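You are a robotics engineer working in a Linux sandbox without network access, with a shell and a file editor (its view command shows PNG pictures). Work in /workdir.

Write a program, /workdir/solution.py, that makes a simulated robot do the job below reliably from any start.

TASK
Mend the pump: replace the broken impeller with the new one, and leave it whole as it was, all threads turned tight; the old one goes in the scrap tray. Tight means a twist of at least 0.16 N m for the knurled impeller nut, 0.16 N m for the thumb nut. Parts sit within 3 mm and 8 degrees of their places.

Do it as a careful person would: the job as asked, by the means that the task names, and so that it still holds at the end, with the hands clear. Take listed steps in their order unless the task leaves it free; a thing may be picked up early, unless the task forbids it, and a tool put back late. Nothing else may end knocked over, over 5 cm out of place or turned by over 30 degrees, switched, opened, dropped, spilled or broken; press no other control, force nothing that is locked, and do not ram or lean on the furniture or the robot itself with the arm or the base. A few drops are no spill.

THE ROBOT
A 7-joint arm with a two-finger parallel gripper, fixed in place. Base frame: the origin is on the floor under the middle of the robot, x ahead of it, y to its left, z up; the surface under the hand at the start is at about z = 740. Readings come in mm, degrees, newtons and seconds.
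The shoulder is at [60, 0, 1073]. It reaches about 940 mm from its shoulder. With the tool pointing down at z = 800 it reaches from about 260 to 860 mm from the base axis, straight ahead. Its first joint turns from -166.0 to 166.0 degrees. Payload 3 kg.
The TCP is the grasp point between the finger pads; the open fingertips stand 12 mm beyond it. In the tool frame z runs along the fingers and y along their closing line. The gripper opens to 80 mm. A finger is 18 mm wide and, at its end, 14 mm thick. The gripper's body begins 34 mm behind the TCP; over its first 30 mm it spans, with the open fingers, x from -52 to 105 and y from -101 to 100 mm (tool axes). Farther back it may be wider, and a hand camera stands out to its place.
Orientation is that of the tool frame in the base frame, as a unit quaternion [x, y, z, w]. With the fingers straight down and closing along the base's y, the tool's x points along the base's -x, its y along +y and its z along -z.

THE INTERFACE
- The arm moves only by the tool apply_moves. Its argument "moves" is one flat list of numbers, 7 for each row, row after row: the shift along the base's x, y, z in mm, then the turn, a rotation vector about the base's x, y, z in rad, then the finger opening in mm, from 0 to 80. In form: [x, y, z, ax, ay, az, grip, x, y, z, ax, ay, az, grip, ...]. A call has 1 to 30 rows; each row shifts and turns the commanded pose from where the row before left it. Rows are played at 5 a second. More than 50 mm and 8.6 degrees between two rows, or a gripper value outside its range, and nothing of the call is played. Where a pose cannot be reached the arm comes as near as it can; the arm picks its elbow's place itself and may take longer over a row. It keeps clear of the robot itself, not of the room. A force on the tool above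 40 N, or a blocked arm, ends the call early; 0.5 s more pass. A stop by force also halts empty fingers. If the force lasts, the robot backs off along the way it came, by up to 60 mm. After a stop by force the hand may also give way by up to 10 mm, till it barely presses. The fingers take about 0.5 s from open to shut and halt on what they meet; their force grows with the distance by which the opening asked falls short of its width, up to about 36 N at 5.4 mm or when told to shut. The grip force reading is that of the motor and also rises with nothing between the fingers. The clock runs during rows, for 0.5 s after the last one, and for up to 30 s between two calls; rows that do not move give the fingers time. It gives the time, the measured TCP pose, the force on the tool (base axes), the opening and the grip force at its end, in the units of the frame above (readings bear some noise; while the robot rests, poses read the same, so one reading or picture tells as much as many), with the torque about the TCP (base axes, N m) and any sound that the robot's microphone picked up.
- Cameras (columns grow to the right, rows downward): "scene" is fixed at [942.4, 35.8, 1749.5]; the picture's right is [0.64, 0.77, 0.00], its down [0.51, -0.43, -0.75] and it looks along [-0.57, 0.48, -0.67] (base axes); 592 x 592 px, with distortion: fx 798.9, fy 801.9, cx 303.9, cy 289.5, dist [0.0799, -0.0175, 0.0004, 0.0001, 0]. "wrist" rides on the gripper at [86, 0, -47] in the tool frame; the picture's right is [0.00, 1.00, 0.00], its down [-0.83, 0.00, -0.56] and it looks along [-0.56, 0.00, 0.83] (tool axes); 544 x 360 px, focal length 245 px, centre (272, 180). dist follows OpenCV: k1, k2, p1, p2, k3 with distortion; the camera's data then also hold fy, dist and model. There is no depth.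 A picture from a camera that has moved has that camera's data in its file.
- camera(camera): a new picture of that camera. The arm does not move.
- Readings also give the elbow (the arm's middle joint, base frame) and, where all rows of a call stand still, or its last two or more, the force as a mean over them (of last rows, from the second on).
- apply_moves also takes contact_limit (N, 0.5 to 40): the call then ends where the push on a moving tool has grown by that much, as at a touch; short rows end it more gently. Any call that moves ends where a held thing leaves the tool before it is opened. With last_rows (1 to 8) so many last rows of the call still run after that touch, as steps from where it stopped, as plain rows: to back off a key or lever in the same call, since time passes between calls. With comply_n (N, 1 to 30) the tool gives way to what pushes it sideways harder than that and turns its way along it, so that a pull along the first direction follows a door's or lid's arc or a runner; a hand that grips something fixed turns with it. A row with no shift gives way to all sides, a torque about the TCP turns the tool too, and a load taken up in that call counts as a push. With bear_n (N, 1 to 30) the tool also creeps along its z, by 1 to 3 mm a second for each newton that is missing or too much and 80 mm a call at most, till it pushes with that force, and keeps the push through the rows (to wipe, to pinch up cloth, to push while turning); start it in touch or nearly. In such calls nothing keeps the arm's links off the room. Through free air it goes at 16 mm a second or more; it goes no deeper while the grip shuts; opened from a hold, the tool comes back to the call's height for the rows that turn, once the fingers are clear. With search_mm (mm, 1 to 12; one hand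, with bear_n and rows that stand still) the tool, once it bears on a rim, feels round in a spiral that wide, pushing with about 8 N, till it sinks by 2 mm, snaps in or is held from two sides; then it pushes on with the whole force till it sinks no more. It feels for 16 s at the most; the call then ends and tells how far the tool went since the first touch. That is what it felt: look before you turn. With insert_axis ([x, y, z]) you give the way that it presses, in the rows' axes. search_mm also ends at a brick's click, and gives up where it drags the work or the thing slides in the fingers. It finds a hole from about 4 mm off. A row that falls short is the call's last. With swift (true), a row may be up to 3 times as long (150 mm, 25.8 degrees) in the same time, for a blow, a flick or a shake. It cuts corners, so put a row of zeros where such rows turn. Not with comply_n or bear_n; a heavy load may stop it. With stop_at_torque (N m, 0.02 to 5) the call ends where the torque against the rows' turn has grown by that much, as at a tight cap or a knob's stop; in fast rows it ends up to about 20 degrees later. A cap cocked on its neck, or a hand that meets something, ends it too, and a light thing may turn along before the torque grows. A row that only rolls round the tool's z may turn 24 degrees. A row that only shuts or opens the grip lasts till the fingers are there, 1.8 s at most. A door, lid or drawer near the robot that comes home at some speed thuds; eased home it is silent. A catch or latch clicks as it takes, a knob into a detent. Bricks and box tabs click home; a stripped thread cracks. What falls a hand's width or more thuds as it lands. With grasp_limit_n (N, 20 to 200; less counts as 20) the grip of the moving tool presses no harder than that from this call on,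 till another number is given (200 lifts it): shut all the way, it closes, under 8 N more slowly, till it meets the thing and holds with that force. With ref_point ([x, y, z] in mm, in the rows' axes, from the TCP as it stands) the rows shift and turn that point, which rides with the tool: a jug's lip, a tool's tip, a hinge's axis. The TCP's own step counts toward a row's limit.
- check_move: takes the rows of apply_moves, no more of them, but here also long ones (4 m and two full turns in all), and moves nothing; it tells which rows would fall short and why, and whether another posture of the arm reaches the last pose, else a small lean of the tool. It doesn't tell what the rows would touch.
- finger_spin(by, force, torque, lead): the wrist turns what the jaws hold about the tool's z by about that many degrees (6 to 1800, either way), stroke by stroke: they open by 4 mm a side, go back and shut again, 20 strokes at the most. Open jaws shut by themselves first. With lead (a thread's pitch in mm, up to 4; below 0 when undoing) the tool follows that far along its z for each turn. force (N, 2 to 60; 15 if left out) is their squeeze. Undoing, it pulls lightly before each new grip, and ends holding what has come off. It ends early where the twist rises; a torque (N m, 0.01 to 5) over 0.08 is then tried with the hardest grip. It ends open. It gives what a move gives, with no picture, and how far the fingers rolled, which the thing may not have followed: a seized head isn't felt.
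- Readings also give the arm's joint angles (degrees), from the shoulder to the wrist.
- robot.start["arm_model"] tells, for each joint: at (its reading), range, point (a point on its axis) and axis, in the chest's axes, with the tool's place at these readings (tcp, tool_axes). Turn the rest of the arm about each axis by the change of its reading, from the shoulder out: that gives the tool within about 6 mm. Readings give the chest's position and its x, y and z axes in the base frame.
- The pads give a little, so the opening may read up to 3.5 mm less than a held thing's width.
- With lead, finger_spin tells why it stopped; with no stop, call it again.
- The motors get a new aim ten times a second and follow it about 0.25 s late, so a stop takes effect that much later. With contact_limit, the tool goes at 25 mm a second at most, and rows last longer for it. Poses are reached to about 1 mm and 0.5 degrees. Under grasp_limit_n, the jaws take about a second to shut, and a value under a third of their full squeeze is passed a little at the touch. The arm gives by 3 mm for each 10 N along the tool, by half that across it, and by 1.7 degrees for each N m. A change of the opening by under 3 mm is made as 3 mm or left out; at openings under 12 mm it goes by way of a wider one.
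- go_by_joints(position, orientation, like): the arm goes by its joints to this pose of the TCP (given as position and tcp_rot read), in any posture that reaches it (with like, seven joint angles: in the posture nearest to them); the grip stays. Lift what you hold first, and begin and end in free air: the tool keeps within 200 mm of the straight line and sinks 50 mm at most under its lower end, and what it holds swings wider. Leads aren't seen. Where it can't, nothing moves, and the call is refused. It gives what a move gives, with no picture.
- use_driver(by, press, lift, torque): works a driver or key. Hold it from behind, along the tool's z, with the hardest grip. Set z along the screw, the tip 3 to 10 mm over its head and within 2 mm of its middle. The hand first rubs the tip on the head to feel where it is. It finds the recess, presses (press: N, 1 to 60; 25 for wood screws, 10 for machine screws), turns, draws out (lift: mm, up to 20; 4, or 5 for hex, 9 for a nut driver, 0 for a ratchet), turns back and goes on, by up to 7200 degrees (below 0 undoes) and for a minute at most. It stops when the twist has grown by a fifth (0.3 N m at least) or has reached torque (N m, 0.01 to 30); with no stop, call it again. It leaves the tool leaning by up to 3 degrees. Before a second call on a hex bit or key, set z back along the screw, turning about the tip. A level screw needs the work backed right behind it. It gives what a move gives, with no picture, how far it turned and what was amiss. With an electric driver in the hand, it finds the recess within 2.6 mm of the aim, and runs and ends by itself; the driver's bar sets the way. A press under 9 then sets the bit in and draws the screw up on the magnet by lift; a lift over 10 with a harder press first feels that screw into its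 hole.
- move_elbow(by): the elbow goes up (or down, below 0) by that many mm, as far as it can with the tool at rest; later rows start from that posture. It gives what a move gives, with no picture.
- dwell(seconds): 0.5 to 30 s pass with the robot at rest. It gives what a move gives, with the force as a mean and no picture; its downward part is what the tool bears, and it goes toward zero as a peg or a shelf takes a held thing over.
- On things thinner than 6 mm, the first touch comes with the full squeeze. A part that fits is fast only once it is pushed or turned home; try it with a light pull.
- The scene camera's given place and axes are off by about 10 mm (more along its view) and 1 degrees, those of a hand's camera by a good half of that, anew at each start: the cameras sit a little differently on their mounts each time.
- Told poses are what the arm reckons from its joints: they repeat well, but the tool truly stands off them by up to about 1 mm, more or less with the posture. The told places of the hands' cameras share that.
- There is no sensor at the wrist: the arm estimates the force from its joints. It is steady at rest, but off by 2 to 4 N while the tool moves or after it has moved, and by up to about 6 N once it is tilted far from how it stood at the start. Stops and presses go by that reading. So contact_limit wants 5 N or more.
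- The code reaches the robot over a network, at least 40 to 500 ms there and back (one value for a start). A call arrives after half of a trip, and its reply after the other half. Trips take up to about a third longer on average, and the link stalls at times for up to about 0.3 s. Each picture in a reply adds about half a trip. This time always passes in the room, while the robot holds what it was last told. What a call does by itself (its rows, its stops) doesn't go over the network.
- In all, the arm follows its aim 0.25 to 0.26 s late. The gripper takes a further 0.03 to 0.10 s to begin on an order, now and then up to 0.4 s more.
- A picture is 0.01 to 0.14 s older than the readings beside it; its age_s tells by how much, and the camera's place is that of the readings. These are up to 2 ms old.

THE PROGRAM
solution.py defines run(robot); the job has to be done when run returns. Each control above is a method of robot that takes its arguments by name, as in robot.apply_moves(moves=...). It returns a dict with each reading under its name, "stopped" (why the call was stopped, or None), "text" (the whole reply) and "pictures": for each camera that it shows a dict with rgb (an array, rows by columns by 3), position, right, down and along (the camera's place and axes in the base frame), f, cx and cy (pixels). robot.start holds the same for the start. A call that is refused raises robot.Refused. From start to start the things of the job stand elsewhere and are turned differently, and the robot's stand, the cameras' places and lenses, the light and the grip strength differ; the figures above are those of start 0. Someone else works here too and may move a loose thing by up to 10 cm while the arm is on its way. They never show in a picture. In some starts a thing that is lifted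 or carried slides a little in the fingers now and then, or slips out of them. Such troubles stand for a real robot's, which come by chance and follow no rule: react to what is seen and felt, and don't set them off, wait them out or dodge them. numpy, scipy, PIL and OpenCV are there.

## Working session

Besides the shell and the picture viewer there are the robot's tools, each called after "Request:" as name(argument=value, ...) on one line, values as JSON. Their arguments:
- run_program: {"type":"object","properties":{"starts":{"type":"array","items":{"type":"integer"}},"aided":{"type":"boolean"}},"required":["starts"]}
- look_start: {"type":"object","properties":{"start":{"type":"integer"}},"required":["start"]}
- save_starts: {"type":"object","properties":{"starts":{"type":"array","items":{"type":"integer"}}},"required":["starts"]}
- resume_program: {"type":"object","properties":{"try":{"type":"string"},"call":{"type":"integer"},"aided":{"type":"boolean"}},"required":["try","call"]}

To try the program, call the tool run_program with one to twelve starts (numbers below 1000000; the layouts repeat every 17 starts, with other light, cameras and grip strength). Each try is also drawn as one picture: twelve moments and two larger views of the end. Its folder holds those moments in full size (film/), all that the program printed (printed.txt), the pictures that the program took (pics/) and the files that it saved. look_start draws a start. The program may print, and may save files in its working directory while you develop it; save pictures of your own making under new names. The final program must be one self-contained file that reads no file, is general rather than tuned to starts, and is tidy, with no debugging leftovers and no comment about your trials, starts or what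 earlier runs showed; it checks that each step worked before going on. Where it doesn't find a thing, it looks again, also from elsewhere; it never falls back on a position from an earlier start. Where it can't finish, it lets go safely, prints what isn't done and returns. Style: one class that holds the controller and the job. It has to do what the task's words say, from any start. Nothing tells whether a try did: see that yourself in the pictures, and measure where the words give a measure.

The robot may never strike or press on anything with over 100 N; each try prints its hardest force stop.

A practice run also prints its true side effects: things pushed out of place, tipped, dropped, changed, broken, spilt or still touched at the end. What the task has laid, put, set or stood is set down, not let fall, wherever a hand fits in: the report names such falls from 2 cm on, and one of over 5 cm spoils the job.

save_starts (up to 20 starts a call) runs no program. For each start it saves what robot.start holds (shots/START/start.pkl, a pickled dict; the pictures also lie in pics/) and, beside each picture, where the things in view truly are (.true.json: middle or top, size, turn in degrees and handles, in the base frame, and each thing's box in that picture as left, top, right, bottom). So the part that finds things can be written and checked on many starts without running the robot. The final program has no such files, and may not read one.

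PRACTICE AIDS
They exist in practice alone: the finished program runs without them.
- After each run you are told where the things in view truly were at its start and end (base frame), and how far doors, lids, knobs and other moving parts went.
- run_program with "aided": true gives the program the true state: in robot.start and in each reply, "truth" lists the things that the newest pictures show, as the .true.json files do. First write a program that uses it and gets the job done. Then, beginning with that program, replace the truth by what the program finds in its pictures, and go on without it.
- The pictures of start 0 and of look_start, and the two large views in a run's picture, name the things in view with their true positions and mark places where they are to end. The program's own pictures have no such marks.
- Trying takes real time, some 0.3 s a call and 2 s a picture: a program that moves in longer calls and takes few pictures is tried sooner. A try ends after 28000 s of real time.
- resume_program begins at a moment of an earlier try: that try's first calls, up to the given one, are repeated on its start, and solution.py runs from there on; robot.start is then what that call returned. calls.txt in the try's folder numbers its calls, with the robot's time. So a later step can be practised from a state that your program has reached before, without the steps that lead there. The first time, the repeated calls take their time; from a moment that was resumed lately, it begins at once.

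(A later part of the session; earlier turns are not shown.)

```bash
cd /workdir && wc -l pump.py && sed -n 1,330p pump.py
```

```text
1354 pump.py
"""Mends the pump: strips it, swaps the impeller and builds it up again.

Lengths are in mm and angles in degrees. A hand pose is [x, y, z, yaw, lean about x, lean about y].
The place of a part is the middle of its underside.
"""
from bisect import insort
from functools import partial
from itertools import combinations
from types import SimpleNamespace as Record

import cv2
import numpy as np
from scipy.ndimage import maximum_filter1d
from scipy.optimize import least_squares
from scipy.spatial.transform import Rotation

UP = np.array([0.0, 0.0, 1.0])
FINGERS_DOWN = Rotation.from_quat([0, 1, 0, 0])
TABLE = 740.0
CELL = 5.0
REACH = 695.0
CRUISE = 140.0
LOW = 49.0
STROKE = (-83.0, 107.0)
TIGHT = 0.25
PITCHES = np.arange(-45.0, 76.0, 5.0)

PUMP_RADIUS = 64.0
PUMP_TOP = 113.0
STUD_ANGLES = np.radians([90, 210, 330])
STUDS = 54.0 * np.c_[np.cos(STUD_ANGLES), np.sin(STUD_ANGLES), np.zeros(3)]
STUD_TIP = 109.5
SHAFT_TIP = 87.0
OUTLET = np.array([[28.0, 70.0, 55.0], [28.0, 78.0, 55.0], [28.0, 86.0, 55.0]])
BASE_CORNERS = np.array([[x * a, y * b, 6.0] for x in (-1, 1) for y in (-1, 1) for a, b in ((70, 55), (55, 70), (70, 70))])
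BASE_BOLTS = np.array([[x, y, 0.0] for x in (-63, 63) for y in (-63, 63)])
TRAY_FLOOR = 4.0
HAND_SECTION = [(-60, -200), (-52, -120), (-52, -80), (-52, -60), *((x, -34 if abs(x) < 16 else -43) for x in range(-52, 87, 12)),
                (86, -43), (105, -64), (105, -100), (60, -200)]
HAND = np.array([[x, y, z] for x, z in HAND_SECTION for y in np.linspace(-101, 101, 17)])

# rings: the edges that a part shows, as (kind, radius, height, number of points, number of sides).
# face: a circle (radius, height) on which its colour shows. period: the turn after which it looks the same.
# hold: the height of the TCP over its underside. level, tip: the heights of its seat and of what it slips over.
THUMB_NUT = dict(
    rings=[('rim', 12.2, 13.8, 32, 0), ('mark', 4.95, 14.3, 24, 0), ('bore', 3.2, 14.1, 12, 0),
           ('rim', 12.1, 0.4, 32, 0), ('mark', 4.95, -0.3, 24, 0), ('bore', 3.2, -0.1, 12, 0)],
    colour='orange', face=(8.5, 14), radius=12.2, body=14, height=14, period=0,
    hold=14.5, width=24, opening=36, level=98, tip=STUD_TIP, lead=1.0)
KNURLED_NUT = dict(
    rings=[('rim', 11.05, 14, 32, 0), ('bore', 4.45, 14, 24, 0), ('rim', 11.15, 0.6, 32, 0), ('bore', 4.45, 0, 24, 0)],
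    colour='grey', face=(8, 14), radius=11.1, body=14, height=14, period=0,
    hold=14.2, width=22, opening=34, level=74, tip=SHAFT_TIP, lead=1.25)
CAGE = dict(
    rings=[('rim', 64, 27.8, 96, 0), ('rim', 63.8, 0, 96, 0), ('holes', 3.6, 28.2, 16, 0), ('mark', 16.9, 42.2, 40, 0)],
    colour='dark', face=(56, 28), radius=64, body=28, height=43, period=120,
    hold=42.5, width=33, opening=48, level=70, tip=STUD_TIP, lead=0)
PLATE = dict(
    rings=[('rim', 63.85, 3.7, 96, 0), ('rim', 63.5, 0, 96, 0), ('holes', 3.57, 4, 16, 0), ('mark', 20, 19, 40, 0),
           ('mark', 16.6, 18.5, 40, 0)],
    colour='grey', face=(56, 4), radius=64, body=4, height=19, period=120,
    hold=18.5, width=41, opening=55, level=66, tip=STUD_TIP, lead=0)
IMPELLER = dict(
    rings=[('rim', 38.6, 3, 64, 0), ('rim', 38.4, 0, 64, 0), ('mark', 11.1, 27, 32, 0), ('hole', 5.2, 27.2, 36, 6)],
    colour='brass', face=(31, 3), radius=38.6, body=15, height=27, period=60,
    hold=25.6, width=22.4, opening=36, level=47, tip=SHAFT_TIP, lead=0)
TRAY = dict(
    rings=[('rim', 62.5, 30, 64, 4), ('rim', 62.5, 0, 64, 4)],
    colour='red', face=(52, 30), radius=86, body=30, height=30, period=90, hold=30, level=0)


class PumpRepair:
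    """The arm's controller, the seeing and the job."""

    def __init__(self, robot):
        self.robot = robot
        self.arm = robot.start['arm_model']
        self.chest = np.array(robot.start['chest position'], float)
        self.shoulder = self.chest + self.arm['point'][0]
        self.grip = 80.0
        self.held = None
        self.read(robot.start)
        origin, axes = self.told_camera(robot.start['pictures']['wrist'])
        to_tool = self.turn_of(self.pose).inv()
        self.lens = Record(origin=to_tool.apply(origin - self.pose[:3]), axes=to_tool.apply(axes))
        self.mount = np.zeros(6)
        self.table = TABLE
        self.tint = np.zeros(2)
        self.pump, self.pump_yaw = None, 0.0
        span = np.arange(-600, 1200, CELL)
        self.cells = np.dstack(np.meshgrid(span, span))
        self.free = np.zeros(self.cells.shape[:2], bool)
        self.wall = self.brink = None
        self.blocked = []
        self.nuts = [self.new_part(f'thumb nut {k + 1}', THUMB_NUT) for k in range(3)]
        self.cage = self.new_part('strainer cage', CAGE)
        self.plate = self.new_part('suction plate', PLATE)
        self.knurled = self.new_part('impeller nut', KNURLED_NUT)
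        self.old = self.new_part('broken impeller', dict(IMPELLER, colour='dark'))
        self.new = self.new_part('new impeller', IMPELLER)
        self.tray = self.new_part('scrap tray', TRAY)
        self.things = [*self.nuts, self.cage, self.plate, self.knurled, self.old, self.new, self.tray]

    def new_part(self, name, kind):
        model = self.outline(kind['rings'])
        hull = np.vstack([self.circle(kind['radius'], 0, 24), self.circle(kind['radius'], kind['body'], 24),
                          self.circle(11, kind['height'])])
        return Record(name=name, model=model, plain=model[model[:, 9] == 0], hull=hull, place=None, axis=UP, yaw=0.0,
                      spot=None, seat=None, rise=0.0, untouched=True, seen=False, **kind)

    # ---- Geometry

    @staticmethod
    def about_z(angle):
        return Rotation.from_euler('z', angle, degrees=True)

    @staticmethod
    def nearest(angle, to, period=360.0):
        return angle + period * np.round((to - angle) / period)

    @staticmethod
    def apart(a, b):
        return np.linalg.norm(np.asarray(a)[..., :2] - np.asarray(b)[..., :2], axis=-1)

    @staticmethod
    def circle(radius, z, count=12):
        angle = np.arange(count) * 2 * np.pi / count
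        return np.c_[radius * np.cos(angle), radius * np.sin(angle), np.full(count, z)]

    @staticmethod
    def raised(pose, by):
        return pose + [0, 0, by, 0, 0, 0]

    def bearing(self, place):
        return np.degrees(np.arctan2(place[..., 1] - self.shoulder[1], place[..., 0] - self.shoulder[0]))

    def turn_of(self, pose):
        return Rotation.from_rotvec(np.radians([pose[4], pose[5], 0])) * self.about_z(pose[3]) * FINGERS_DOWN

    def hand(self, place, yaw, pitch=0.0, roll=0.0, back=0.0):
        """The pose at a place, or so far back from it that the camera comes nearer over it."""
        heading = self.about_z(yaw)
        return np.r_[place + heading.apply([back, 0, 0]), yaw, heading.apply([roll, pitch, 0])[:2]]

    def lying(self, pitch, roll=0.0):
        """The turn, in the tool's axes, of a part that is upright when the hand leans so."""
        return self.turn_of(self.hand(np.zeros(3), 0, pitch, roll)).inv()

    @staticmethod
    def along(axes):
        """The least turns that bring an upright part's axis onto these."""
        x, y, z = np.moveaxis(axes, -1, 0)
        return Rotation.from_quat(np.stack([-y, x, 0 * x, z + np.linalg.norm(axes, axis=-1) + 1e-9], -1))

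    def wrist_allows(self, pose):
        return -112 < pose[3] - self.bearing(pose) < 200

    def stretch(self, pose):
        """The distance from the shoulder to the wrist."""
        along = self.turn_of(pose).apply(UP)
        arm = pose[:3] - 207 * along - self.shoulder
        return np.hypot(arm @ along, np.linalg.norm(np.cross(arm, along)) - 88)

    def within_reach(self, pose):
        inward = -self.about_z(self.bearing(pose)).apply([5, 0, 0])
        for _ in range(80):
            if self.stretch(pose) < REACH:
                break
            pose = pose + [*inward, 0, 0, 0]
        return pose

    # ---- The arm

    def read(self, reply, aim=None):
        """Takes in the readings, and keeps track of the commanded pose."""
        self.reply = reply
        self.force = np.array(reply['force'], float)
        self.width = reply['gripper_width']
        place, rot = np.array(reply['position'], float), Rotation.from_quat(reply['tcp_rot'])
        fingers = rot.apply(UP)
        axis = np.cross(-UP, fingers)
        lean = axis / max(np.linalg.norm(axis), 1e-9) * np.arctan2(np.linalg.norm(axis), -fingers[2])
        yaw = np.degrees((Rotation.from_rotvec(-lean) * rot * FINGERS_DOWN.inv()).as_rotvec()[2])
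        self.pose = np.r_[place, self.nearest(yaw, self.bearing(place) - reply['joint angles'][6]), np.degrees(lean[:2])]
        self.short = any('out of reach' in key for key in reply)
        if aim is None or reply.get('stopped') or self.short:
            self.aim = self.pose.copy()
        else:
            self.aim = aim + (0.3 if np.linalg.norm(self.force) < 4 else 0) * (self.pose - aim)
        if self.held and self.width < self.held.gripped - 8:
            part, self.held = self.held, None
            part.place = np.array([*place[:2], self.table])
            raise RuntimeError(f'the {part.name} slipped out of the fingers')

    def rows(self, poses):
        steps = [[*(pose - last)[:3], *(self.turn_of(pose) * self.turn_of(last).inv()).as_rotvec(), self.grip]
                 for last, pose in zip([self.aim, *poses], poses)]
        return np.ravel(steps).tolist()

    def play(self, poses, grip=None, **options):
        """Plays one row for each pose; tells whether all of them ran."""
        self.grip = self.grip if grip is None else grip
        reply = self.robot.apply_moves(moves=self.rows(poses), **options)
        self.read(reply, None if 'bear_n' in options else poses[-1])
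        return not reply['stopped'] and not self.short

    def can_reach(self, pose):
        if np.linalg.norm(pose[4:]) < 8 and self.stretch(pose) < REACH:
            return True
        return 'would fall short' not in self.robot.check_move(moves=self.rows(self.path(self.aim, pose, 100, 30)))

    def path(self, start, goal, step=40.0, turn=8.0):
        change = goal - start
        count = np.ceil(max(1, np.linalg.norm(change[:3]) / step, np.linalg.norm(change[3:]) / turn - 1e-3))
        return [start + change * (k + 1) / count for k in range(int(count))]

    def glide(self, goal, step=40.0, **options):
        return self.follow(self.path(self.aim, goal, step), **options)

    def follow(self, poses, **options):
        return all(self.play(poses[k:k + 30], **options) for k in range(0, len(poses), 30))

    def move(self, goal, step=40.0):
        if not self.glide(goal, step):
            raise RuntimeError('the hand was held up on its way')

    def settle(self, goal):
        """Moves to a pose and works off what the joints' friction leaves."""
        self.move(goal, 15)
        for _ in range(4):
            error = goal - self.pose
            if np.abs(error[:2]).max() < 0.35 and abs(error[2]) < 0.6 and np.abs(error[3:]).max() < 0.35:
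                break
            self.play([self.aim + 0.7 * np.clip(error, -3, 3)])

    def lower(self, z, limit=6.0, step=1.5):
        """Goes down to a height, or till the hand feels something; tells whether it got there."""
        return self.glide(self.raised(self.aim, z - self.aim[2]), step, contact_limit=limit)

    def jaws(self, opening):
        if opening:
            self.held = None
        self.play([self.aim], opening)

    def cruising(self, pose):
        """The pose, raised if need be to the height at which the empty hand clears the pump."""
        return self.raised(pose, max(0, self.table + CRUISE + 0.6 * np.linalg.norm(pose[4:]) - pose[2]))

    def travel(self, goal):
        """Goes up, across and down; a load goes gently, and no higher than what stands in its way calls for."""
        if np.abs(goal - self.aim)[[0, 1, 3, 4, 5]].max() <= 3:
            corners = [self.aim, goal]
        elif self.held:
            corners = np.array([self.aim] + self.path(self.aim, goal, 24))
            corners[:, 2] = maximum_filter1d([self.least_height(pose) for pose in corners], 3)
            corners[:, 2] = np.maximum(corners[:, 2], min(self.aim[2], goal[2]))
            corners = [self.aim, *corners, goal]
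        else:
            corners = [self.aim, self.cruising(self.aim), self.cruising(goal), goal]
        poses = [pose for start, end in zip(corners, corners[1:]) if np.abs(end - start).max() > 0.5
                 for pose in self.path(start, end, 25 if self.held else 35)]
        if not self.follow(poses):
            raise RuntimeError('the hand was held up on its way')

    def least_height(self, pose):
        """How high the hand has to be at a pose for itself and its load to pass over everything."""
        part, load = self.held, self.load(pose)
        for height in np.arange(LOW, PUMP_TOP + 50, 5):
            pose = self.raised(pose, self.table + height - load[:, 2].min() - pose[2])
            if min(self.clearance(pose, part).min(), self.gaps(pose[:3] + load, part).min()) > 9:
                break
        return pose[2]

    def raise_elbow(self):
        """Brings an elbow that has drifted sideways back over the line to the hand."""
        sideways = self.about_z(self.bearing(self.pose)).apply([0, 1, 0])
        if abs((self.reply['elbow'] - self.shoulder) @ sideways) > 70:
            self.read(self.robot.move_elbow(by=60))

    def by_joints(self, angles):
        place, rot = np.array(self.arm['tcp'], float), Rotation.from_matrix(np.array(self.arm['tool_axes']).T)
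        for point, axis, at, angle in reversed(list(zip(self.arm['point'], self.arm['axis'], self.arm['at'], angles))):
            turn = Rotation.from_rotvec(np.array(axis) / np.linalg.norm(axis) * np.radians(angle - at))
            place, rot = turn.apply(place - point) + point, turn * rot
        try:
            self.read(self.robot.go_by_joints(position=(place + self.chest).tolist(), orientation=rot.as_quat().tolist(),
                                              like=[float(angle) for angle in angles]))
        except self.robot.Refused:
            return False
        return True

    def take_posture(self, bearing):
        """Brings the elbow up, by way of an upright arm where the robot's own mast is in the way."""
        ready = np.array([bearing, 0, 0, 110, 0, 70, 0.0])
        if self.by_joints(ready):
            return
        now = np.array(self.reply['joint angles'], float)
        for goal in (now + [40, 0, 0, 0, 0, 0, 0], [now[0] + 40, -20, now[2], 20, 0, 20, now[6]],
                     [bearing - 20, -20, 0, 20, 0, 20, 48], ready):
            start = np.array(self.reply['joint angles'], float)
            count = int(np.ceil(np.abs(goal - start).max() / 45))
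            arrived = [self.by_joints(start + (goal - start) * (k + 1) / count) for k in range(count)]
        if not all(arrived[-1:]):
            raise RuntimeError('the arm found no way to its working posture')

    # ---- Pictures

    @staticmethod
    def told_camera(picture):
        return np.array(picture['position'], float), np.array([picture['right'], picture['down'], picture['along']], float)

    def view_of(self, picture):
        rgb = np.asarray(picture['rgb'], np.uint8)
        hue, saturation, value = cv2.split(cv2.cvtColor(cv2.GaussianBlur(rgb, (0, 0), 0.8).astype(np.float32) / 255,
                                                        cv2.COLOR_RGB2HSV))
        soft = cv2.GaussianBlur(np.log(rgb.astype(np.float32) + 5), (0, 0), 1.5)
        view = Record(told=self.told_camera(picture), focal=np.array([picture['f'], picture.get('fy', picture['f'])]),
                      middle=np.array([picture['cx'], picture['cy']]), hue=(hue + 180) % 360 - 180, saturation=saturation,
                      value=value, chroma=soft[..., 1:2] - soft[..., ::2],
                      log=cv2.GaussianBlur(np.log(rgb.astype(np.float32) + 20), (0, 0), 0.8))
        view.origin, view.axes = view.told
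        return view

    def look(self):
        """A picture from the hand at rest, with the hand's pose and a mask of what the fingers leave in sight."""
        before = self.pose[:3]
        for _ in range(3):
            view = self.view_of(self.robot.camera(camera='wrist')['pictures']['wrist'])
            view.rot = Rotation.from_matrix(view.told[1].T @ self.lens.axes)
            view.tcp = view.told[0] - view.rot.apply(self.lens.origin)
```

```bash
cd /workdir && sed -n 330,680p pump.py
```

```text
            view.tcp = view.told[0] - view.rot.apply(self.lens.origin)
            if self.apart(view.tcp, before) < 0.6:
                break
            before = view.tcp
        self.remount(view, self.mount)
        view.sight = np.zeros_like(view.value)
        view.sight[3:-3, 3:-3] = 1
        for side in (-1, 1):
            for piece in (((12.5, 0, 15), (-12, 0, 19)), ((-10, 0, 19), (-34, 6, 45))):
                corners = np.array([[x, side * (self.width / 2 + y), z] for z, *ys in piece for y in ys for x in (-10, 10)])
                pixels = self.project(view, view.tcp + view.rot.apply(corners))
                cv2.fillConvexPoly(view.sight, cv2.convexHull(np.round(pixels).astype(np.int32)), 0)
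        return view

    @staticmethod
    def remount(view, mount):
        """Corrects the told camera by a shift and a turn (in 0.01 rad) in its own axes."""
        origin, axes = view.told
        view.origin = origin + mount[:3] @ axes
        view.axes = Rotation.from_rotvec(mount[3:] / 100).as_matrix() @ axes

    @staticmethod
    def project(view, points):
        local = (points - view.origin) @ view.axes.T
        return local[..., :2] / np.maximum(local[..., 2:], 1e-2) * view.focal + view.middle

    @staticmethod
    def on_plane(view, pixels, z):
        ray = (pixels - view.middle) / view.focal @ view.axes[:2] + view.axes[2]
        return view.origin + ray * (z - view.origin[2]) / np.minimum(ray[..., 2:], -1e-3)

    @staticmethod
    def sample(image, pixels):
        flat = np.clip(pixels, -9, 9999).reshape(-1, 2).astype(np.float32)
        grid = np.resize(flat, (len(flat) // 1024 + 1, 1024, 2))
        values = cv2.remap(np.asarray(image, np.float32), grid, None, cv2.INTER_LINEAR, borderMode=cv2.BORDER_REPLICATE)
        return values.reshape(-1, *image.shape[2:])[:len(flat)].reshape((*pixels.shape[:-1], *image.shape[2:]))

    def mask(self, view, colour):
        hues = {'red': (-15, 9), 'orange': (11, 28), 'brass': (27, 62)}
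        if colour in hues:
            return (view.hue > hues[colour][0]) & (view.hue < hues[colour][1]) & (view.saturation > 0.33)
        bare = np.linalg.norm(view.chroma - self.tint, axis=-1) < 0.055
        usual = np.median(view.value[bare]) if bare.any() else 0.5
        if colour == 'dark':
            return (view.value < 0.8 * usual) & ((view.saturation < 0.45) | (view.value < 0.25 * usual))
        if colour == 'grey':
            return (view.saturation < 0.33) & (view.value > np.where(bare, 1.2, 0.7) * usual)
        return bare & (view.value > 0.45 * usual)

    # ---- Edge models

    @staticmethod
    def outline(rings):
        """Rows of: point, outward normal, the side it is seen from, whether it bounds a wall, dark inside, keyed."""
        rows = []
        for kind, radius, z, count, sides in rings:
            angle = (np.arange(count) + 0.5) * 2 * np.pi / count
            facing = np.round(angle * sides / (2 * np.pi)) * 2 * np.pi / sides if sides else angle
            ring = (radius / np.cos(angle - facing))[:, None] * np.c_[np.cos(angle), np.sin(angle), 0 * angle] + z * UP
            flags = [np.sign(z - 1), kind == 'rim', kind in ('bore', 'hole', 'holes'), kind == 'holes' or sides > 0]
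            for centre in STUDS if kind == 'holes' else [0]:
                rows.append(np.c_[ring + centre, np.cos(facing), np.sin(facing), 0 * angle, np.tile(flags, (count, 1))])
        return np.vstack(rows)

    def edges(self, view, model, place, turn):
        """Where a model's edge points lie in a picture, their normals there, and each one's share of those in sight."""
        turn = np.swapaxes(turn, -1, -2)
        points = np.asarray(place)[..., None, :] + model[:, :3] @ turn
        outward = model[:, 3:6] @ turn
        pixels = self.project(view, points)
        along = self.project(view, points + 0.1 * np.cross(UP, model[:, 3:6]) @ turn) - pixels
        sight = view.origin - points
        above = (sight * turn[..., 2:, :]).sum(-1)
        normal = along[..., ::-1] * [-1, 1] * np.sign(above)[..., None] / (np.linalg.norm(along, axis=-1)[..., None] + 1e-9)
        slant = 0.1 * np.linalg.norm(sight, axis=-1)
        facing = (above * model[:, 6] > slant) | ((model[:, 7] > 0) & ((sight * outward).sum(-1) > slant))
        seen = facing & (self.sample(view.sight, pixels) > 0.9)
        return pixels, normal, seen / np.maximum(seen.sum(-1), 0.5 * facing.sum(-1) + 1)[..., None]

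    @staticmethod
    def contrast(step, dark):
        return np.where(dark > 0, step.mean(-1), np.sqrt((step ** 2).mean(-1)))

    def match(self, view, model, places, rot):
        """How well the picture's edges agree with the model at each of many places, with one turn or one for each."""
        turns = np.broadcast_to(rot.as_matrix(), (len(places), 3, 3))
        scores = []
        for k in range(0, len(places), 1000):
            pixels, normal, share = self.edges(view, model, places[k:k + 1000], turns[k:k + 1000])
            across, along = (self.sample(view.log, pixels + way) - self.sample(view.log, pixels - way)
                             for way in (1.3 * normal, 1.3 * normal[..., ::-1] * [-1, 1]))
            strength = np.maximum(self.contrast(across, model[:, 8]) - np.sqrt((along ** 2).mean(-1)), 0)
            scores.append((strength / (strength + 0.08) * share).sum(-1))
        return np.concatenate(scores)

    def trace(self, view, model, place, rot, reach):
        """The picture's edges next to the model's: their pixels, normals, weights and shares."""
        pixels, normal, share = self.edges(view, model, place, rot.as_matrix())
        index, offsets = np.arange(len(model)), np.arange(-reach - 0.75, reach + 0.76, 0.25)
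        profile = np.exp(self.sample(view.log, pixels[:, None] + offsets[:, None] * normal[:, None]))
        step = (profile[:, 4:] - profile[:, :-4]) / profile.mean((1, 2))[:, None, None]
        strength, offsets = self.contrast(step, model[:, 8:9]), offsets[3:-3]
        peak = (strength[:, 1:-1] >= strength[:, :-2]) & (strength[:, 1:-1] >= strength[:, 2:])
        best = np.argmax(peak * strength[:, 1:-1] * np.exp(-0.5 * (offsets / reach) ** 2), 1)
        a, b, c = (strength[index, best + k] for k in range(3))
        shift = offsets[best] + 0.25 * np.clip(0.5 * (a - c) / np.minimum(a - 2 * b + c, -1e-6), -1, 1)
        weight = (share > 0) * peak[index, best] * np.clip(b / 0.08, 0, 1) * (b > 0.02)
        return pixels + shift[:, None] * normal, normal, weight, share

    def fit(self, views, model, pose_of, spread):
        """Fits the parameters of pose_of to the edges; gives them and the share of edges found in the better pictures."""
        spread = np.asarray(spread, float)
        x = np.zeros(len(spread))

        def miss(x):
            place, rot = pose_of(x)
            points = place + rot.apply(model[:, :3])
            return (([self.project(view, points) for view in views] - found) * normal).sum(-1).ravel()

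        for reach in (4, 2.5, 1.5, 1.5):
            found, normal, weight, share = map(np.array, zip(*(self.trace(view, model, *pose_of(x), reach) for view in views)))
            for _ in range(3):
                error = miss(x)
                slope = np.array([miss(x + 0.01 * unit) - error for unit in np.eye(len(x))]).T / 0.01
                trust = slope.T * weight.ravel() / (1 + (error / (0.35 * reach)) ** 2) ** 2
                x = x - np.linalg.solve(trust @ slope + np.diag(spread ** -2), trust @ error + x / spread ** 2)
        return x, self.better((weight * share * (np.abs(miss(x)) < 0.9).reshape(weight.shape)).sum(1))

    @staticmethod
    def better(scores):
        """The mean over several pictures but the worst, in which the thing may be hidden."""
        return np.sort(scores, axis=0)[min(1, len(scores) - 1):].mean(0)

    def refine(self, view, part, place, yaw, spread):
        """Fits an upright part from a place near its own; gives place, yaw and quality."""
        x, quality = self.fit([view], part.model, lambda x: (place + x[:3], self.about_z(yaw + x[3])), [*spread, 1e-2])
        place = place + x[:3]
        if part.period:
            keyed = part.model[part.model[:, 9] > 0]
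            yaws = yaw + np.arange(-part.period / 2, part.period / 2, 1.0)
            yaw = max(yaws, key=lambda turn: self.match(view, keyed, place[None], self.about_z(turn))[0])
            x, quality = self.fit([view], part.model, lambda x: (place + x[:3], self.about_z(yaw + x[3])), [*spread, 3])
            place, yaw = place + x[:3], yaw + x[3]
        return place, yaw, quality

    def search(self, view, part, around, radius, allowed=None):
        """The best fit of an upright part on the level of a place, within a radius of it."""
        step = 1.5 * (view.origin[2] - around[2]) / view.focal[0]
        span = np.arange(-radius, radius + step, step)
        places = around + np.stack(np.meshgrid(span, span, [0]), -1).reshape(-1, 3)
        places = places[self.apart(places, around) <= radius]
        if allowed:
            places = places[allowed(places)]
        shown = self.sample(self.mask(view, part.colour) * view.sight, self.project(view, places[:, None] + self.circle(*part.face)))
        share = shown.mean(1)
        places = places[share >= max(0.5, share.max(initial=0) - 0.25)]
        best = around, part.yaw, 0.0
        if len(places):
            yaws = part.yaw + (np.arange(-44, 45, 4) if part is self.tray else np.zeros(1))
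            scores = np.array([self.match(view, part.model[::2], places, self.about_z(yaw)) for yaw in yaws])
            for _ in range(3):
                turn, index = np.unravel_index(scores.argmax(), scores.shape)
                if scores[turn, index] > 0:
                    best = max(best, self.refine(view, part, places[index], yaws[turn], [3, 3, 0.1]), key=lambda fit: fit[2])
                    scores[:, self.apart(places, places[index]) < 4 * step] = 0
        return best

    def likeness(self, views, masks, part, guesses, sharp):
        """Scores guesses [middle, axis]: the part's colour within and not around it, and, if sharp, its edges."""
        rots = self.along(guesses[:, 3:])
        places = guesses[:, :3] - guesses[:, 3:] * part.height / 2
        radius, top = part.face
        rings = np.vstack([self.circle(radius, top), self.circle(0.75 * radius, top / 2), self.circle(1.1 * part.radius + 4, top / 2)])
        points = places[:, None] + rings @ np.swapaxes(rots.as_matrix(), 1, 2)
        scores = []
        for view, mask in zip(views, masks):
            shown = self.sample(mask, self.project(view, points))
            scores.append(shown[:, :24].mean(1) - shown[:, 24:].mean(1))
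            if sharp:
                scores[-1] += 4 * self.match(view, part.plain[::2], places, rots)
        sunk = np.minimum(points[:, :12, 2].min(1), places[:, 2] + guesses[:, 5] * part.height) < self.table - 3
        return self.better(scores) - 5 * (sunk | ~self.may_rest(guesses[:, :3], part))

    def may_rest(self, middles, part):
        """Whether a part with its middle there is neither inside another thing nor in mid-air."""
        gaps = self.gaps(middles[:, None], part)
        support = np.minimum(gaps[:, 1:].min(1), middles[:, 2] - self.table)
        return (gaps.min(1) > -5) & (support < part.radius + 8)

    def scan(self, views, part, around, radius):
        """Looks in several pictures for a part that may lie anyhow, by a random search that narrows in; notes its pose."""
        random = np.random.default_rng(0)
        mirroring = 0.5 if part is self.plate else 0
        masks = [np.maximum(self.mask(view, part.colour), mirroring * self.mask(view, 'table')) for view in views]
        masks = [cv2.GaussianBlur(mask * view.sight, (0, 0), 1.5) for mask, view in zip(masks, views)]

        def scatter(near, shift, lean):
            scale = np.repeat([shift, lean], 3) * np.repeat(random.uniform(0.1, 1, (*near.shape[:-1], 2)) ** 2, 3, -1)
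            guesses = near + random.normal(size=near.shape) * scale
            guesses[..., 3:] /= np.linalg.norm(guesses[..., 3:], axis=-1, keepdims=True)
            guesses[..., 3:] *= np.where(guesses[..., 5:] > -0.1, 1, -1)
            return guesses

        def leaders(guesses, count, sharp):
            scores, chosen = self.likeness(views, masks, part, guesses, sharp), []
            for _ in range(count):
                chosen.append(guesses[scores.argmax()])
                scores[np.linalg.norm((guesses - chosen[-1]) * np.repeat([3 / part.radius, 2], 3), axis=1) < 1] = -9
            return np.array(chosen)

        def climb(best, shift, lean, tries, sharp):
            guesses = scatter(np.repeat(best[:, None], tries, 1), shift, lean)
            guesses[:, 0] = best
            scores = self.likeness(views, masks, part, guesses.reshape(-1, 6), sharp).reshape(-1, tries)
            return guesses[np.arange(len(best)), scores.argmax(1)]

        def polish(guess):
            for _ in range(2):
                guess, quality = self.fit_freely(views, part, guess)
            colour = self.likeness(views, masks, part, guess[None], False)[0]
            return quality + 0.5 * colour if quality > 0.5 and colour > 0.15 else 0, guess

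        middles = [*around[:2], self.table] + random.uniform([-radius, -radius, 5], [radius, radius, 135], (300000, 3))
        middles = middles[self.may_rest(middles, part)][:80000]
        best = leaders(scatter(np.c_[middles, np.tile(UP, (len(middles), 1))], 0, 5), 80, False)
        for _ in range(3):
            best = climb(best, 0.5 * part.radius, 0.8, 120, False)
        best = leaders(best, 24, False)
        for count in (16, 16, 10, 10, 10, 6):
            best = leaders(climb(best, 6, 40 / part.radius, 7000 // len(best), True), count, True)
        score, guess = max(map(polish, best), key=lambda fit: fit[0])
        if score > 0.77:
            part.place, part.axis, part.seen = guess[:3] - guess[3:] * part.height / 2, guess[3:], True
            if part.period == IMPELLER['period'] and not self.hub_shows(views, part):
                part.place, part.axis = part.place + 3 * part.axis, -part.axis
        return score > 0.77

    def fit_freely(self, views, part, guess):
        def pose_of(x):
            rot = self.along(guess[3:]) * Rotation.from_rotvec(np.radians([x[3], x[4], 0]))
            return guess[:3] + x[:3] - rot.apply(UP) * part.height / 2, rot

        x, quality = self.fit(views, part.plain, pose_of, [4, 4, 4, 10, 10])
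        return np.r_[guess[:3] + x[:3], pose_of(x)[1].apply(UP)], quality

    def hub_shows(self, views, part):
        hub = part.plain[part.plain[:, 2] > part.body]
        return self.fit(views, hub, lambda x: (part.place + x, self.along(part.axis)), [0.5, 0.5, 0.5])[1] > 0.45

    # ---- The pump and the table

    def nut_triangle(self, view, distortion=None):
        """The pump's middle and yaw from three orange blobs that lie as its thumb nuts do, or None."""
        _, _, stats, centres = cv2.connectedComponentsWithStats(self.mask(view, 'orange').astype(np.uint8))
        pixels = centres[1:][stats[1:, cv2.CC_STAT_AREA] > 25]
        if len(pixels) < 3:
            return None
        if distortion is not None:
            matrix = np.array([[view.focal[0], 0, view.middle[0]], [0, view.focal[1], view.middle[1]], [0, 0, 1]])
            pixels = cv2.undistortPoints(pixels[:, None], matrix, np.array(distortion, float), P=matrix)[:, 0]
        points = self.on_plane(view, pixels, self.table + PUMP_TOP - 6)
        trios = points[list(combinations(range(len(points)), 3))]
        errors = np.abs(self.apart(trios, np.roll(trios, 1, 1)) - self.apart(STUDS[0], STUDS[1])).max(1)
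        middles = trios.mean(1)
        cage = self.sample(view.value, self.project(view, middles[:, None] + self.circle(35, -8))).mean(1)
        errors[(cage > 0.75 * np.median(view.value)) | (self.apart(middles, self.shoulder) > 900)] = np.inf
        if errors.min() > 14:
            return None
        corners, middle = trios[errors.argmin()], middles[errors.argmin()]
        spokes = (corners - middle) @ [1, 1j, 0]
        return np.array([*middle[:2], self.table]), np.degrees(np.angle((spokes ** 3).sum())) / 3 - 90

    def overview(self, place, side, height=290.0):
        self.travel(self.within_reach(self.hand(np.array([*place[:2], self.table + height]), self.bearing(place) + side)))
        return self.look()

    def spot_pump(self):
        """Finds the pump roughly: in the room's picture, else by looking over the table from the hand."""
        picture = self.robot.camera(camera='scene')['pictures']['scene']
        seen = self.nut_triangle(self.view_of(picture), picture.get('dist'))
        self.take_posture(min(self.bearing(seen[0] if seen else self.pose), 100))
        sweep = [self.shoulder + self.about_z(bearing).apply([560, 0, 0]) for bearing in (90, 60, 30, 0, -30, -60)]
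        for place in ([seen[0]] if seen else []) + sweep:
            seen = self.nut_triangle(self.overview(place, 0, 330))
            if seen:
                self.pump, self.pump_yaw = seen
                return
        raise RuntimeError('the pump is not in sight')

    def calibrate(self, views, radius):
        """Solves for the pump's pose and the hand camera's true mounting, from the thumb nuts seen from all sides."""
        nut = self.nuts[0]
        top = nut.height * UP

        def seats(x):
            return self.pump + x[6:9] + nut.level * UP + self.about_z(self.pump_yaw + x[9]).apply(STUDS)

        def errors(x):
            for view in views:
                self.remount(view, x[:6])
            tops = seats(x) + top
            return np.r_[np.ravel([self.project(view, tops[k]) - pixel for view, k, pixel in sightings]), x[:3] / 20, x[3:6] / 4]

        x, sightings = np.r_[self.mount, np.zeros(4)], []
        for view in views:
            self.remount(view, self.mount)
            for k, seat in enumerate(seats(x)):
                place, _, quality = self.refine(view, nut, self.search(view, nut, seat, radius)[0], 0, [3, 3, 3])
                if quality > 0.5:
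                    sightings.append((view, k, self.project(view, place + top)))
        if len(sightings) < 1.5 * len(views):
            raise RuntimeError('the thumb nuts are not seen well enough')
        x = least_squares(errors, x, loss='soft_l1', f_scale=0.5).x
        if np.median(np.abs(errors(x))) > 0.7:
            raise RuntimeError('the views of the pump disagree')
        self.mount, self.pump, self.pump_yaw = x[:6], self.pump + x[6:9], self.pump_yaw + x[9]
        self.table = self.pump[2]

    def seen_at(self, views, layer, points):
        """The values of one layer of the pictures at those of the points that are in sight."""
        pixels = [self.project(view, points) for view in views]
        return np.concatenate([self.sample(getattr(view, layer), at)[self.sample(view.sight, at) > 0.9]
                               for view, at in zip(views, pixels)])

    def chart(self, view):
        """Enters what a picture shows of the bare table in the map."""
        pixels = self.project(view, np.dstack([self.cells, np.full(self.free.shape, self.table)]))
        slope = self.apart(self.cells, view.origin) / (view.origin[2] - self.table)
        seen = (self.sample(view.sight, pixels) > 0.9) & (slope < 2.2)
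        bare = seen & (self.sample(self.mask(view, 'table'), pixels) > 0.5)
        self.free = np.where(seen & (slope < 0.6), bare, self.free | bare)

    def on_map(self, layer, points):
        return self.sample(layer, (points[..., :2] - self.cells[0, 0]) / CELL)

    @staticmethod
    def room_in(area):
        return CELL * cv2.distanceTransform(area.astype(np.uint8), cv2.DIST_L2, 5)

    def chart_walls(self):
        """Maps the distance to the table's front edge, and to every wide area behind it that isn't bare table."""
        behind = np.any([self.on_map(self.free, self.cells * share) > 0.9 for share in np.arange(0.4, 1, 0.03)], 0)
        cores = (self.room_in(behind & ~self.free) >= 90) & (self.apart(self.cells, self.pump) > 200)
        tall = self.room_in(~cores) < 95
        self.wall, self.brink = self.room_in(~tall) - self.room_in(tall), self.room_in(behind)

    def survey(self):
        """Measures the pump, maps the table, finds the new impeller and the tray, and plans where the parts will lie."""
        self.spot_pump()
        high = [self.overview(self.pump, side) for side in (-90, 0, 90, 180)]
```

```bash
cd /workdir && sed -n 680,1020p pump.py
```

```text
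        high = [self.overview(self.pump, side) for side in (-90, 0, 90, 180)]
        self.calibrate(high, 40)
        near = []
        for height, side, roll in ((175, 144, 0), (175, 48, 0), (190, 20, 20), (190, 20, -20), (175, -48, 0)):
            self.move(self.within_reach(self.hand(self.pump + height * UP, self.bearing(self.pump) + side, roll=roll)))
            near.append(self.look())
        for radius in (20, 4):
            self.calibrate(high + near, radius)
        self.pump_yaw = min(self.pump_yaw + np.array([0, 120, -120]), key=lambda yaw: np.mean(
            self.seen_at(high, 'chroma', self.pump + self.about_z(yaw).apply(BASE_CORNERS))[:, 1]))
        self.tint = np.median(self.seen_at(high, 'chroma', self.pump + self.circle(150, 0, 90)), 0)
        for view in high:
            self.chart(view)
        self.chart_walls()
        for part, middle in zip(self.things[:-1], [*self.about_z(self.pump_yaw).apply(STUDS), *np.zeros((5, 3))]):
            part.seat = self.pump + middle + part.level * UP
            part.yaw = self.pump_yaw
            part.place = None if part is self.new else part.seat
        for thing in (self.new, self.tray):
            if not any(self.sight(view, thing, self.pump, 480) for view in high):
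                thing.place = self.pump
                self.locate(thing)
        for part in (self.cage, self.plate, *self.nuts, self.knurled):
            self.choose_spot(part)

    def room_for(self, part):
        """A map of the room that would be left round a part."""
        room = self.room_in(cv2.medianBlur(self.free.astype(np.uint8), 3))
        for other in self.things:
            for place in (other.place, other.spot):
                if other is not part and place is not None:
                    room = np.minimum(room, self.apart(self.cells, place) - other.radius)
        return room - max(part.radius, 25)

    def choose_spot(self, part, wanted=38):
        """Picks a place for a part: roomy, handy, well in from the table's edge and clear of the robot's mast."""
        room = self.room_for(part)
        way, reach, bearing = self.apart(self.cells, self.pump), self.apart(self.cells, self.shoulder), self.bearing(self.cells)
        cost = self.apart(self.cells, part.seat) + sum(weight * np.maximum(excess, 0) for weight, excess in (
            (6, wanted - room), (3, 170 + part.radius / 2 - way), (2, 150 - self.wall), (2, 160 - part.radius - self.brink),
            (8, bearing - 108), (2, reach - 690), (2, 440 - reach)))
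        cost[(room < 15) | (way < 150) | (reach < 370) | (reach > 750) | (bearing > 118)] = np.inf
        if not np.isfinite(cost.min()):
            raise RuntimeError(f'there is no room for the {part.name}')
        part.spot = np.array([*self.cells[np.unravel_index(cost.argmin(), cost.shape)], self.table])

    def check_spot(self, part):
        """Looks whether the place meant for a part is still bare, and picks another if it isn't."""
        for _ in range(4):
            self.travel(self.within_reach(self.hand(part.spot + 200 * UP, self.bearing(part.spot), back=10)))
            self.chart(self.look())
            if self.on_map(self.room_for(part), part.spot) > 8:
                return
            self.choose_spot(part)

    # ---- Finding things

    def sight(self, view, thing, around, radius):
        """Looks in a picture for a thing that stands on the table, and notes its place."""
        def allowed(places):
            clear = (self.apart(places, self.pump) > PUMP_RADIUS + thing.radius) & (self.on_map(self.wall, places) > 0)
            for other in self.things:
                if other is not thing and other.place is not None and other.colour == thing.colour:
                    clear &= self.apart(places, other.place) > other.radius
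            return clear

        place, yaw, quality = self.search(view, thing, np.array([*around[:2], self.table]), radius, allowed)
        if quality > 0.55:
            thing.place, thing.axis, thing.yaw, thing.seen = place, UP, yaw, True
        return quality > 0.55

    def station(self, place):
        """The nearest place over the table round which the hand can turn freely."""
        reach = self.apart(self.cells, self.shoulder)
        fit = (self.wall > 120) & (self.brink > 30) & (reach > 380) & (reach < 720) & (self.bearing(self.cells) < 112)
        cells = np.vstack([self.cells[fit], self.pump[:2]])
        return np.array([*cells[self.apart(cells, place).argmin()], self.table])

    def look_round(self, thing, place, radius, height):
        views = (self.overview(self.station(place), side, height) for side in (-90, 0, 90, 180))
        if thing is self.tray:
            return any(self.sight(view, thing, place, 2 * radius) for view in views)
        views = list(views)
        for view in views:
            self.chart(view)
        return self.scan(views, thing, place, radius)

    def locate(self, thing):
        """Looks for a thing from four sides: at its last place, at the pump and all round it, and then from higher up."""
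        ring = sorted(self.pump + self.circle(260, 0, 6), key=partial(self.apart, thing.place))
        places = [thing.place, self.pump, *ring]
        for height in (200, 260):
            for k, place in enumerate(places):
                if all(self.apart(place, other) > 60 for other in places[:k]) and self.look_round(thing, place, 200, height):
                    near = self.apart(self.station(thing.place), self.station(place)) < 70
                    if near or self.look_round(thing, thing.place, 110, 200):
                        return
        raise LookupError(f'the {thing.name} is nowhere to be seen')

    def viewpoint(self, part, pose):
        """A pose over a grip from which the part is seen nearly from above."""
        pose = self.raised(pose, 75)
        back = pose + [*self.about_z(pose[3]).apply([min(45, 78 - part.radius), 0, 0]), 0, 0, 0]
        return self.within_reach(back if self.clearance(back, part).min() > 10 else pose)

    def seat_hand(self, part):
        """The hand's yaw at a seat: for keyed parts, with the camera between two studs."""
        bearing = self.bearing(part.seat)
        return self.nearest(self.pump_yaw + 90, bearing + 20, 120) if part.period else bearing + 12

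    def on_seat(self, part):
        """Looks, from up to three sides, whether a part sits on its studs or shaft, and notes how far over its seat."""
        if self.apart(part.place, self.pump) > PUMP_RADIUS + 20:
            return False
        model, rot = part.plain, self.about_z(self.pump_yaw)
        first = self.seat_hand(part)
        for yaw in (first, first + 120, first - 120):
            pose = self.hand(part.seat + part.hold * UP, yaw)
            if not self.wrist_allows(pose):
                continue
            self.travel(self.viewpoint(part, pose) if part.period else self.raised(pose, 75))
            view = self.look()
            rises = [0] if part.untouched else np.arange(-2, 25, 0.5)
            places = part.seat + self.about_z(yaw).apply([[0, y, z] for y in np.arange(-2, 2.1, 0.5) for z in rises])
            place = places[self.match(view, model, places, rot).argmax()]
            shift, quality = self.fit([view], model, lambda x: (place + self.about_z(yaw).apply(x), rot),
                                      [1, 1, 0.3] if part.untouched else [0.3, 1, 2])
            place = place + self.about_z(yaw).apply(shift)
            shown = self.sample(self.mask(view, part.colour), self.project(view, place + self.circle(*part.face))).mean()
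            if quality > 0.55 and shown > 0.4 and self.apart(place, part.seat) < 3:
                if part.untouched and part is not self.old:
                    part.seat = np.array([*place[:2], part.seat[2]])
                part.place, part.axis, part.yaw = place, UP, self.pump_yaw
                part.rise = 0.0 if part.untouched else place[2] - part.seat[2]
                return True
        return part.untouched

    # ---- Gripping and carrying

    def gaps(self, points, part):
        """The gaps between a set of points and the walls, the pump's base, other things (as posts) and the tray's rim."""
        turn = self.about_z(self.pump_yaw)
        posts = [(*self.pump, PUMP_RADIUS, PUMP_TOP if self.held else 60), (*self.pump, 5, SHAFT_TIP)]
        posts += [(*self.pump + stud, 5, STUD_TIP) for stud in turn.apply(STUDS)]
        posts += [(*self.pump + bolt, 5, 10) for bolt in turn.apply(BASE_BOLTS)]
        posts += [(*self.pump + point, 15, 7) for point in turn.apply(OUTLET)]
        for other in self.things[:-1]:
            if other is not part and other.place is not None:
                posts.append((*other.place, other.radius, other.body))
                if other.height > other.body:
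                    posts.append((*other.place, other.width / 2, other.height))
        posts, points = np.array(posts), points[..., None, :]
        height = points[..., 2] - self.table

        def squarely_from(place, yaw):
            return np.abs((points - place) @ self.about_z(yaw).as_matrix()[:, :2]).max(-1)

        gaps = [self.on_map(self.wall, points) + 0.45 * height,
                np.maximum(squarely_from(self.pump, self.pump_yaw) - 75, height - 6),
                np.maximum(self.apart(points, posts) - posts[:, 3], points[..., 2] - posts[:, 2] - posts[:, 4])]
        if self.tray.place is not None:
            gaps.append(np.maximum(np.abs(squarely_from(self.tray.place, self.tray.yaw) - 60) - 3, height - self.tray.height))
        return np.concatenate(gaps, -1).min(-2)

    def clearance(self, pose, part):
        """The hand's gaps at a pose; the one to the table, which is well known, counts fourfold."""
        half = max(self.grip, self.width, part.opening) / 2 if self.held else self.grip / 2
        fingers = [[x, side * (half + y), z] for x in (-9, 0, 9) for side in (-1, 1)
                   for y, z in ((0, 12), (7, 12), (14, 12), (21, -6), (28, -25))]
        points = pose[:3] + self.turn_of(pose).apply(np.vstack([HAND, fingers]))
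        return np.r_[self.gaps(points, part), 4 * (points[:len(HAND), 2].min() - self.table - 2)]

    def best_hand(self, part, choices):
        """The cheapest of choices (price, pose, ...), counting in the lack of room and reach, and earlier failures."""
        def cost(choice):
            price, pose = choice[:2]
            gaps = self.clearance(pose, part)
            return (price + (0.3 * np.maximum(20 - gaps, 0) + 4 * np.maximum(4 - gaps, 0)).sum()
                    + 3 * max(0, self.stretch(pose) - REACH) + 30 * sum(np.abs(pose - other).max() < 14 for other in self.blocked))

        ranked = []
        for choice in sorted((choice for choice in choices if self.wrist_allows(choice[1])), key=lambda choice: choice[0]):
            if ranked and choice[0] > ranked[0][0] + 25:
                break
            insort(ranked, (cost(choice), choice), key=lambda entry: entry[0])
        return next((choice for _, choice in ranked[:60] if self.can_reach(choice[1])), ranked[0][1])

    def level_grip(self, part):
        """The pose for a grip from which a part that stands on the table goes straight onto the pump, or None."""
        if part.axis[2] < 0.98 or abs(part.place[2] - self.table) > 3:
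            return None
        liked = self.bearing(part.seat) + STROKE[1] if part.lead else self.seat_hand(part)
        for step in (360, 60) if part.period else (15,):
            fitting = self.nearest(liked + part.yaw - self.pump_yaw, liked, step)
            choices = [(0.01 * abs(turn), self.hand(part.place + part.hold * UP, fitting + turn)) for turn in range(-720, 721, step)]
            if any(self.wrist_allows(pose) and self.stretch(pose) < REACH for _, pose in choices):
                pose = self.best_hand(part, choices)[1]
                if self.clearance(pose, part).min() > 6:
                    return pose
        return None

    def rough_grips(self, part):
        """The grips on a part that lies anyhow: price, pose, and the hand's pitch and roll that would stand it up."""
        lowest = (part.place + self.along(part.axis).apply(part.hull))[:, 2].min()
        for yaw in np.degrees(np.arctan2(part.axis[1], part.axis[0])) + np.arange(-540, 541, 15):
            x, y, z = self.about_z(-yaw).apply(part.axis)
            tilt, skew = np.degrees([np.arctan2(x, z), abs(np.arcsin(np.clip(y, -1, 1)))])
            by_faces = bool(part.lead) and skew > 60
            for pitch in PITCHES:
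                upright = 0 if by_faces else self.nearest(pitch - tilt, 10, 180 if part.lead else 360)
                if part.lead or part.axis[2] < 0:
                    place = part.place + part.axis * (part.height / 2 if part.lead else 1.5)
                    place[2] = max(place[2] + 5.5, lowest + 14.5 + 0.08 * min(abs(pitch), 35))
                    price = 0 if part is self.old else 0.3 * max(0, -32 - upright, upright - 52)
                else:
                    place = part.place + part.axis * (part.hold + 0.14 * abs(upright))
                    price = 0.3 * abs(upright) + 5 * max(0, abs(upright) - 30)
                price += 0.15 * abs(pitch) + (120 - skew if by_faces else 1.5 * skew)
                yield price, self.hand(place, yaw, pitch), upright, 90 * by_faces

    def reach_down(self, part, pose):
        """Brings the open fingers round a part, feeling for anything in their way."""
        self.grip, part.seen = part.opening, False
        over = self.raised(pose, part.height + 18 - part.hold)
        self.move(self.raised(pose, max(self.aim[2], over[2]) - pose[2]))
        self.move(over)
        for _ in range(3):
            if self.lower(pose[2] + 1, 8, 5) or self.pose[2] < pose[2] + 3:
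                self.settle(pose)
                return
            self.move(self.raised(pose, self.pose[2] + 3 - pose[2]))
        self.blocked.append(pose)
        raise RuntimeError(f'something is in the way of the fingers at the {part.name}')

    def grasp(self, part):
        """Shuts the fingers on a part that stands at its known place."""
        self.jaws(0)
        if abs(self.width - part.width) > 4:
            self.jaws(part.opening + 10)
            raise RuntimeError(f'the fingers missed the {part.name}')
        self.hold(part)
        self.check_grip()

    def hold(self, part, pitch=0.0, roll=0.0, rough=False):
        """Notes how a part lies in the fingers."""
        middle = self.turn_of(self.pose).inv().apply(part.place + part.axis * part.height / 2 - self.pose[:3])
        part.offset = middle * [1, 0, 1] - self.lying(pitch, roll).apply(UP) * part.height / 2
        part.pitch, part.roll, part.twist, part.slide = pitch, roll, part.yaw - self.pose[3], 0.0
        part.gripped, part.rough, part.first_look = self.width, rough, None
        part.untouched = part.seen = False
        self.held = part

    def in_hand(self, view, state):
        """Fits the held part, starting from a state [offset, pitch, twist]; gives the state and the quality."""
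        part = self.held

        def pose_of(x):
            x = state + x
            return view.tcp + view.rot.apply(x[:3]), view.rot * self.lying(x[3]) * self.about_z(x[4])

        x, quality = self.fit([view], part.model, pose_of, [1.5, 1, 1, 2, 2 if part.period else 1e-2])
        return state + x, quality

    def check_grip(self):
        """Looks whether the held part has moved in the fingers since the first look, and follows it."""
        part = self.held
        if part.rough:
            return
        view = self.look()
        known = np.r_[part.offset, part.pitch, part.twist]
        if part.first_look is None:
            part.first_look = self.in_hand(view, known)
            return
        first, first_quality = part.first_look
        state, quality = self.in_hand(view, first)
        if quality < 0.85 * first_quality:
            slides = np.array([[x, 0, z] for x in np.arange(-12, 12.1) for z in np.arange(-4, 15.1)])
            guesses = []
            for pivot in np.arange(-40, 41, 4):
                offsets = Rotation.from_euler('y', -pivot, degrees=True).apply(first[:3]) + slides
                rot = view.rot * self.lying(first[3] + pivot) * self.about_z(first[4])
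                scores = self.match(view, part.model[::2], view.tcp + view.rot.apply(offsets), rot)
                guesses.append((scores.max(), np.r_[offsets[scores.argmax()], first[3] + pivot, first[4]]))
            fits = [self.in_hand(view, guess) for _, guess in sorted(guesses, key=lambda pair: -pair[0])[:4]]
            state, quality = max([(state, quality + 0.05), *fits], key=lambda fit: fit[1])
        if part.period == 120:
            fits = [self.in_hand(view, state + [0, 0, 0, 0, turn]) for turn in np.arange(-9, 9.1, 1.5)]
            state, quality = max([(state, quality + 0.02), *fits], key=lambda fit: fit[1])
        change = state - first
        large = part.radius > 30
        if np.linalg.norm(change[:3]) > (0.8 if large else 1.5) or np.abs(change[3:]).max() > (1.5 if large else 5):
            known += change * [1, 0, 1, large or abs(change[3]) > 5, 1]
            part.offset, part.pitch, part.twist = known[:3], known[3], known[4]
            part.slide += np.linalg.norm(change[:3])
            part.first_look = state, quality

    def load(self, pose):
        """The outline of the held part and of the fingertips, from the TCP."""
        part = self.held
        outline = part.offset + self.lying(part.pitch, part.roll).apply(part.hull)
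        return self.turn_of(pose).apply(np.vstack([outline, [-9, 0, 12], [9, 0, 12]]))

    def carrying(self, place, yaw, pitch=None):
        """The pose that brings the held part over a place, with its lowest point on it."""
        pose = self.hand(place, yaw, self.held.pitch if pitch is None else pitch)
        pose[:3] -= [*self.turn_of(pose).apply(self.held.offset)[:2], self.load(pose)[:, 2].min()]
        return pose

    def pick_level(self, part):
        """Takes up a part that stands free on the table, after a fresh look at it; tells whether it could."""
        self.grip = part.opening
        pose = self.level_grip(part)
        for _ in range(5):
            if pose is None:
                break
            expected, planned = part.place, pose
            self.travel(self.viewpoint(part, pose))
            view = self.look()
            if not (self.sight(view, part, expected, 10) or self.sight(view, part, expected, 120)):
                break
            pose = self.level_grip(part)
            if pose is not None and np.abs(pose - planned).max() < 12:
                self.reach_down(part, pose)
                self.grasp(part)
                return True
        return False

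    def pick_roughly(self, part):
        """Takes up a part that lies tilted, far off or in a tight place, so that it can be set down better."""
        self.grip, part.seen = 80 if part.axis[2] < 0 and not part.lead else part.opening + 4, False
        _, pose, pitch, roll = self.best_hand(part, self.rough_grips(part))
        over = self.cruising(pose)
        self.blocked.append(pose)
        self.travel(over)
        self.settle(over)
        for _ in range(4):
            before = self.pose[2]
            if self.glide(pose, 4, contact_limit=8) or self.pose[2] > before - 2:
                self.move(self.raised(pose, max(self.pose[2] - pose[2], 0) + 0.8 * (self.force[2] > 4)))
                break
        if self.pose[2] < pose[2] + 9:
```

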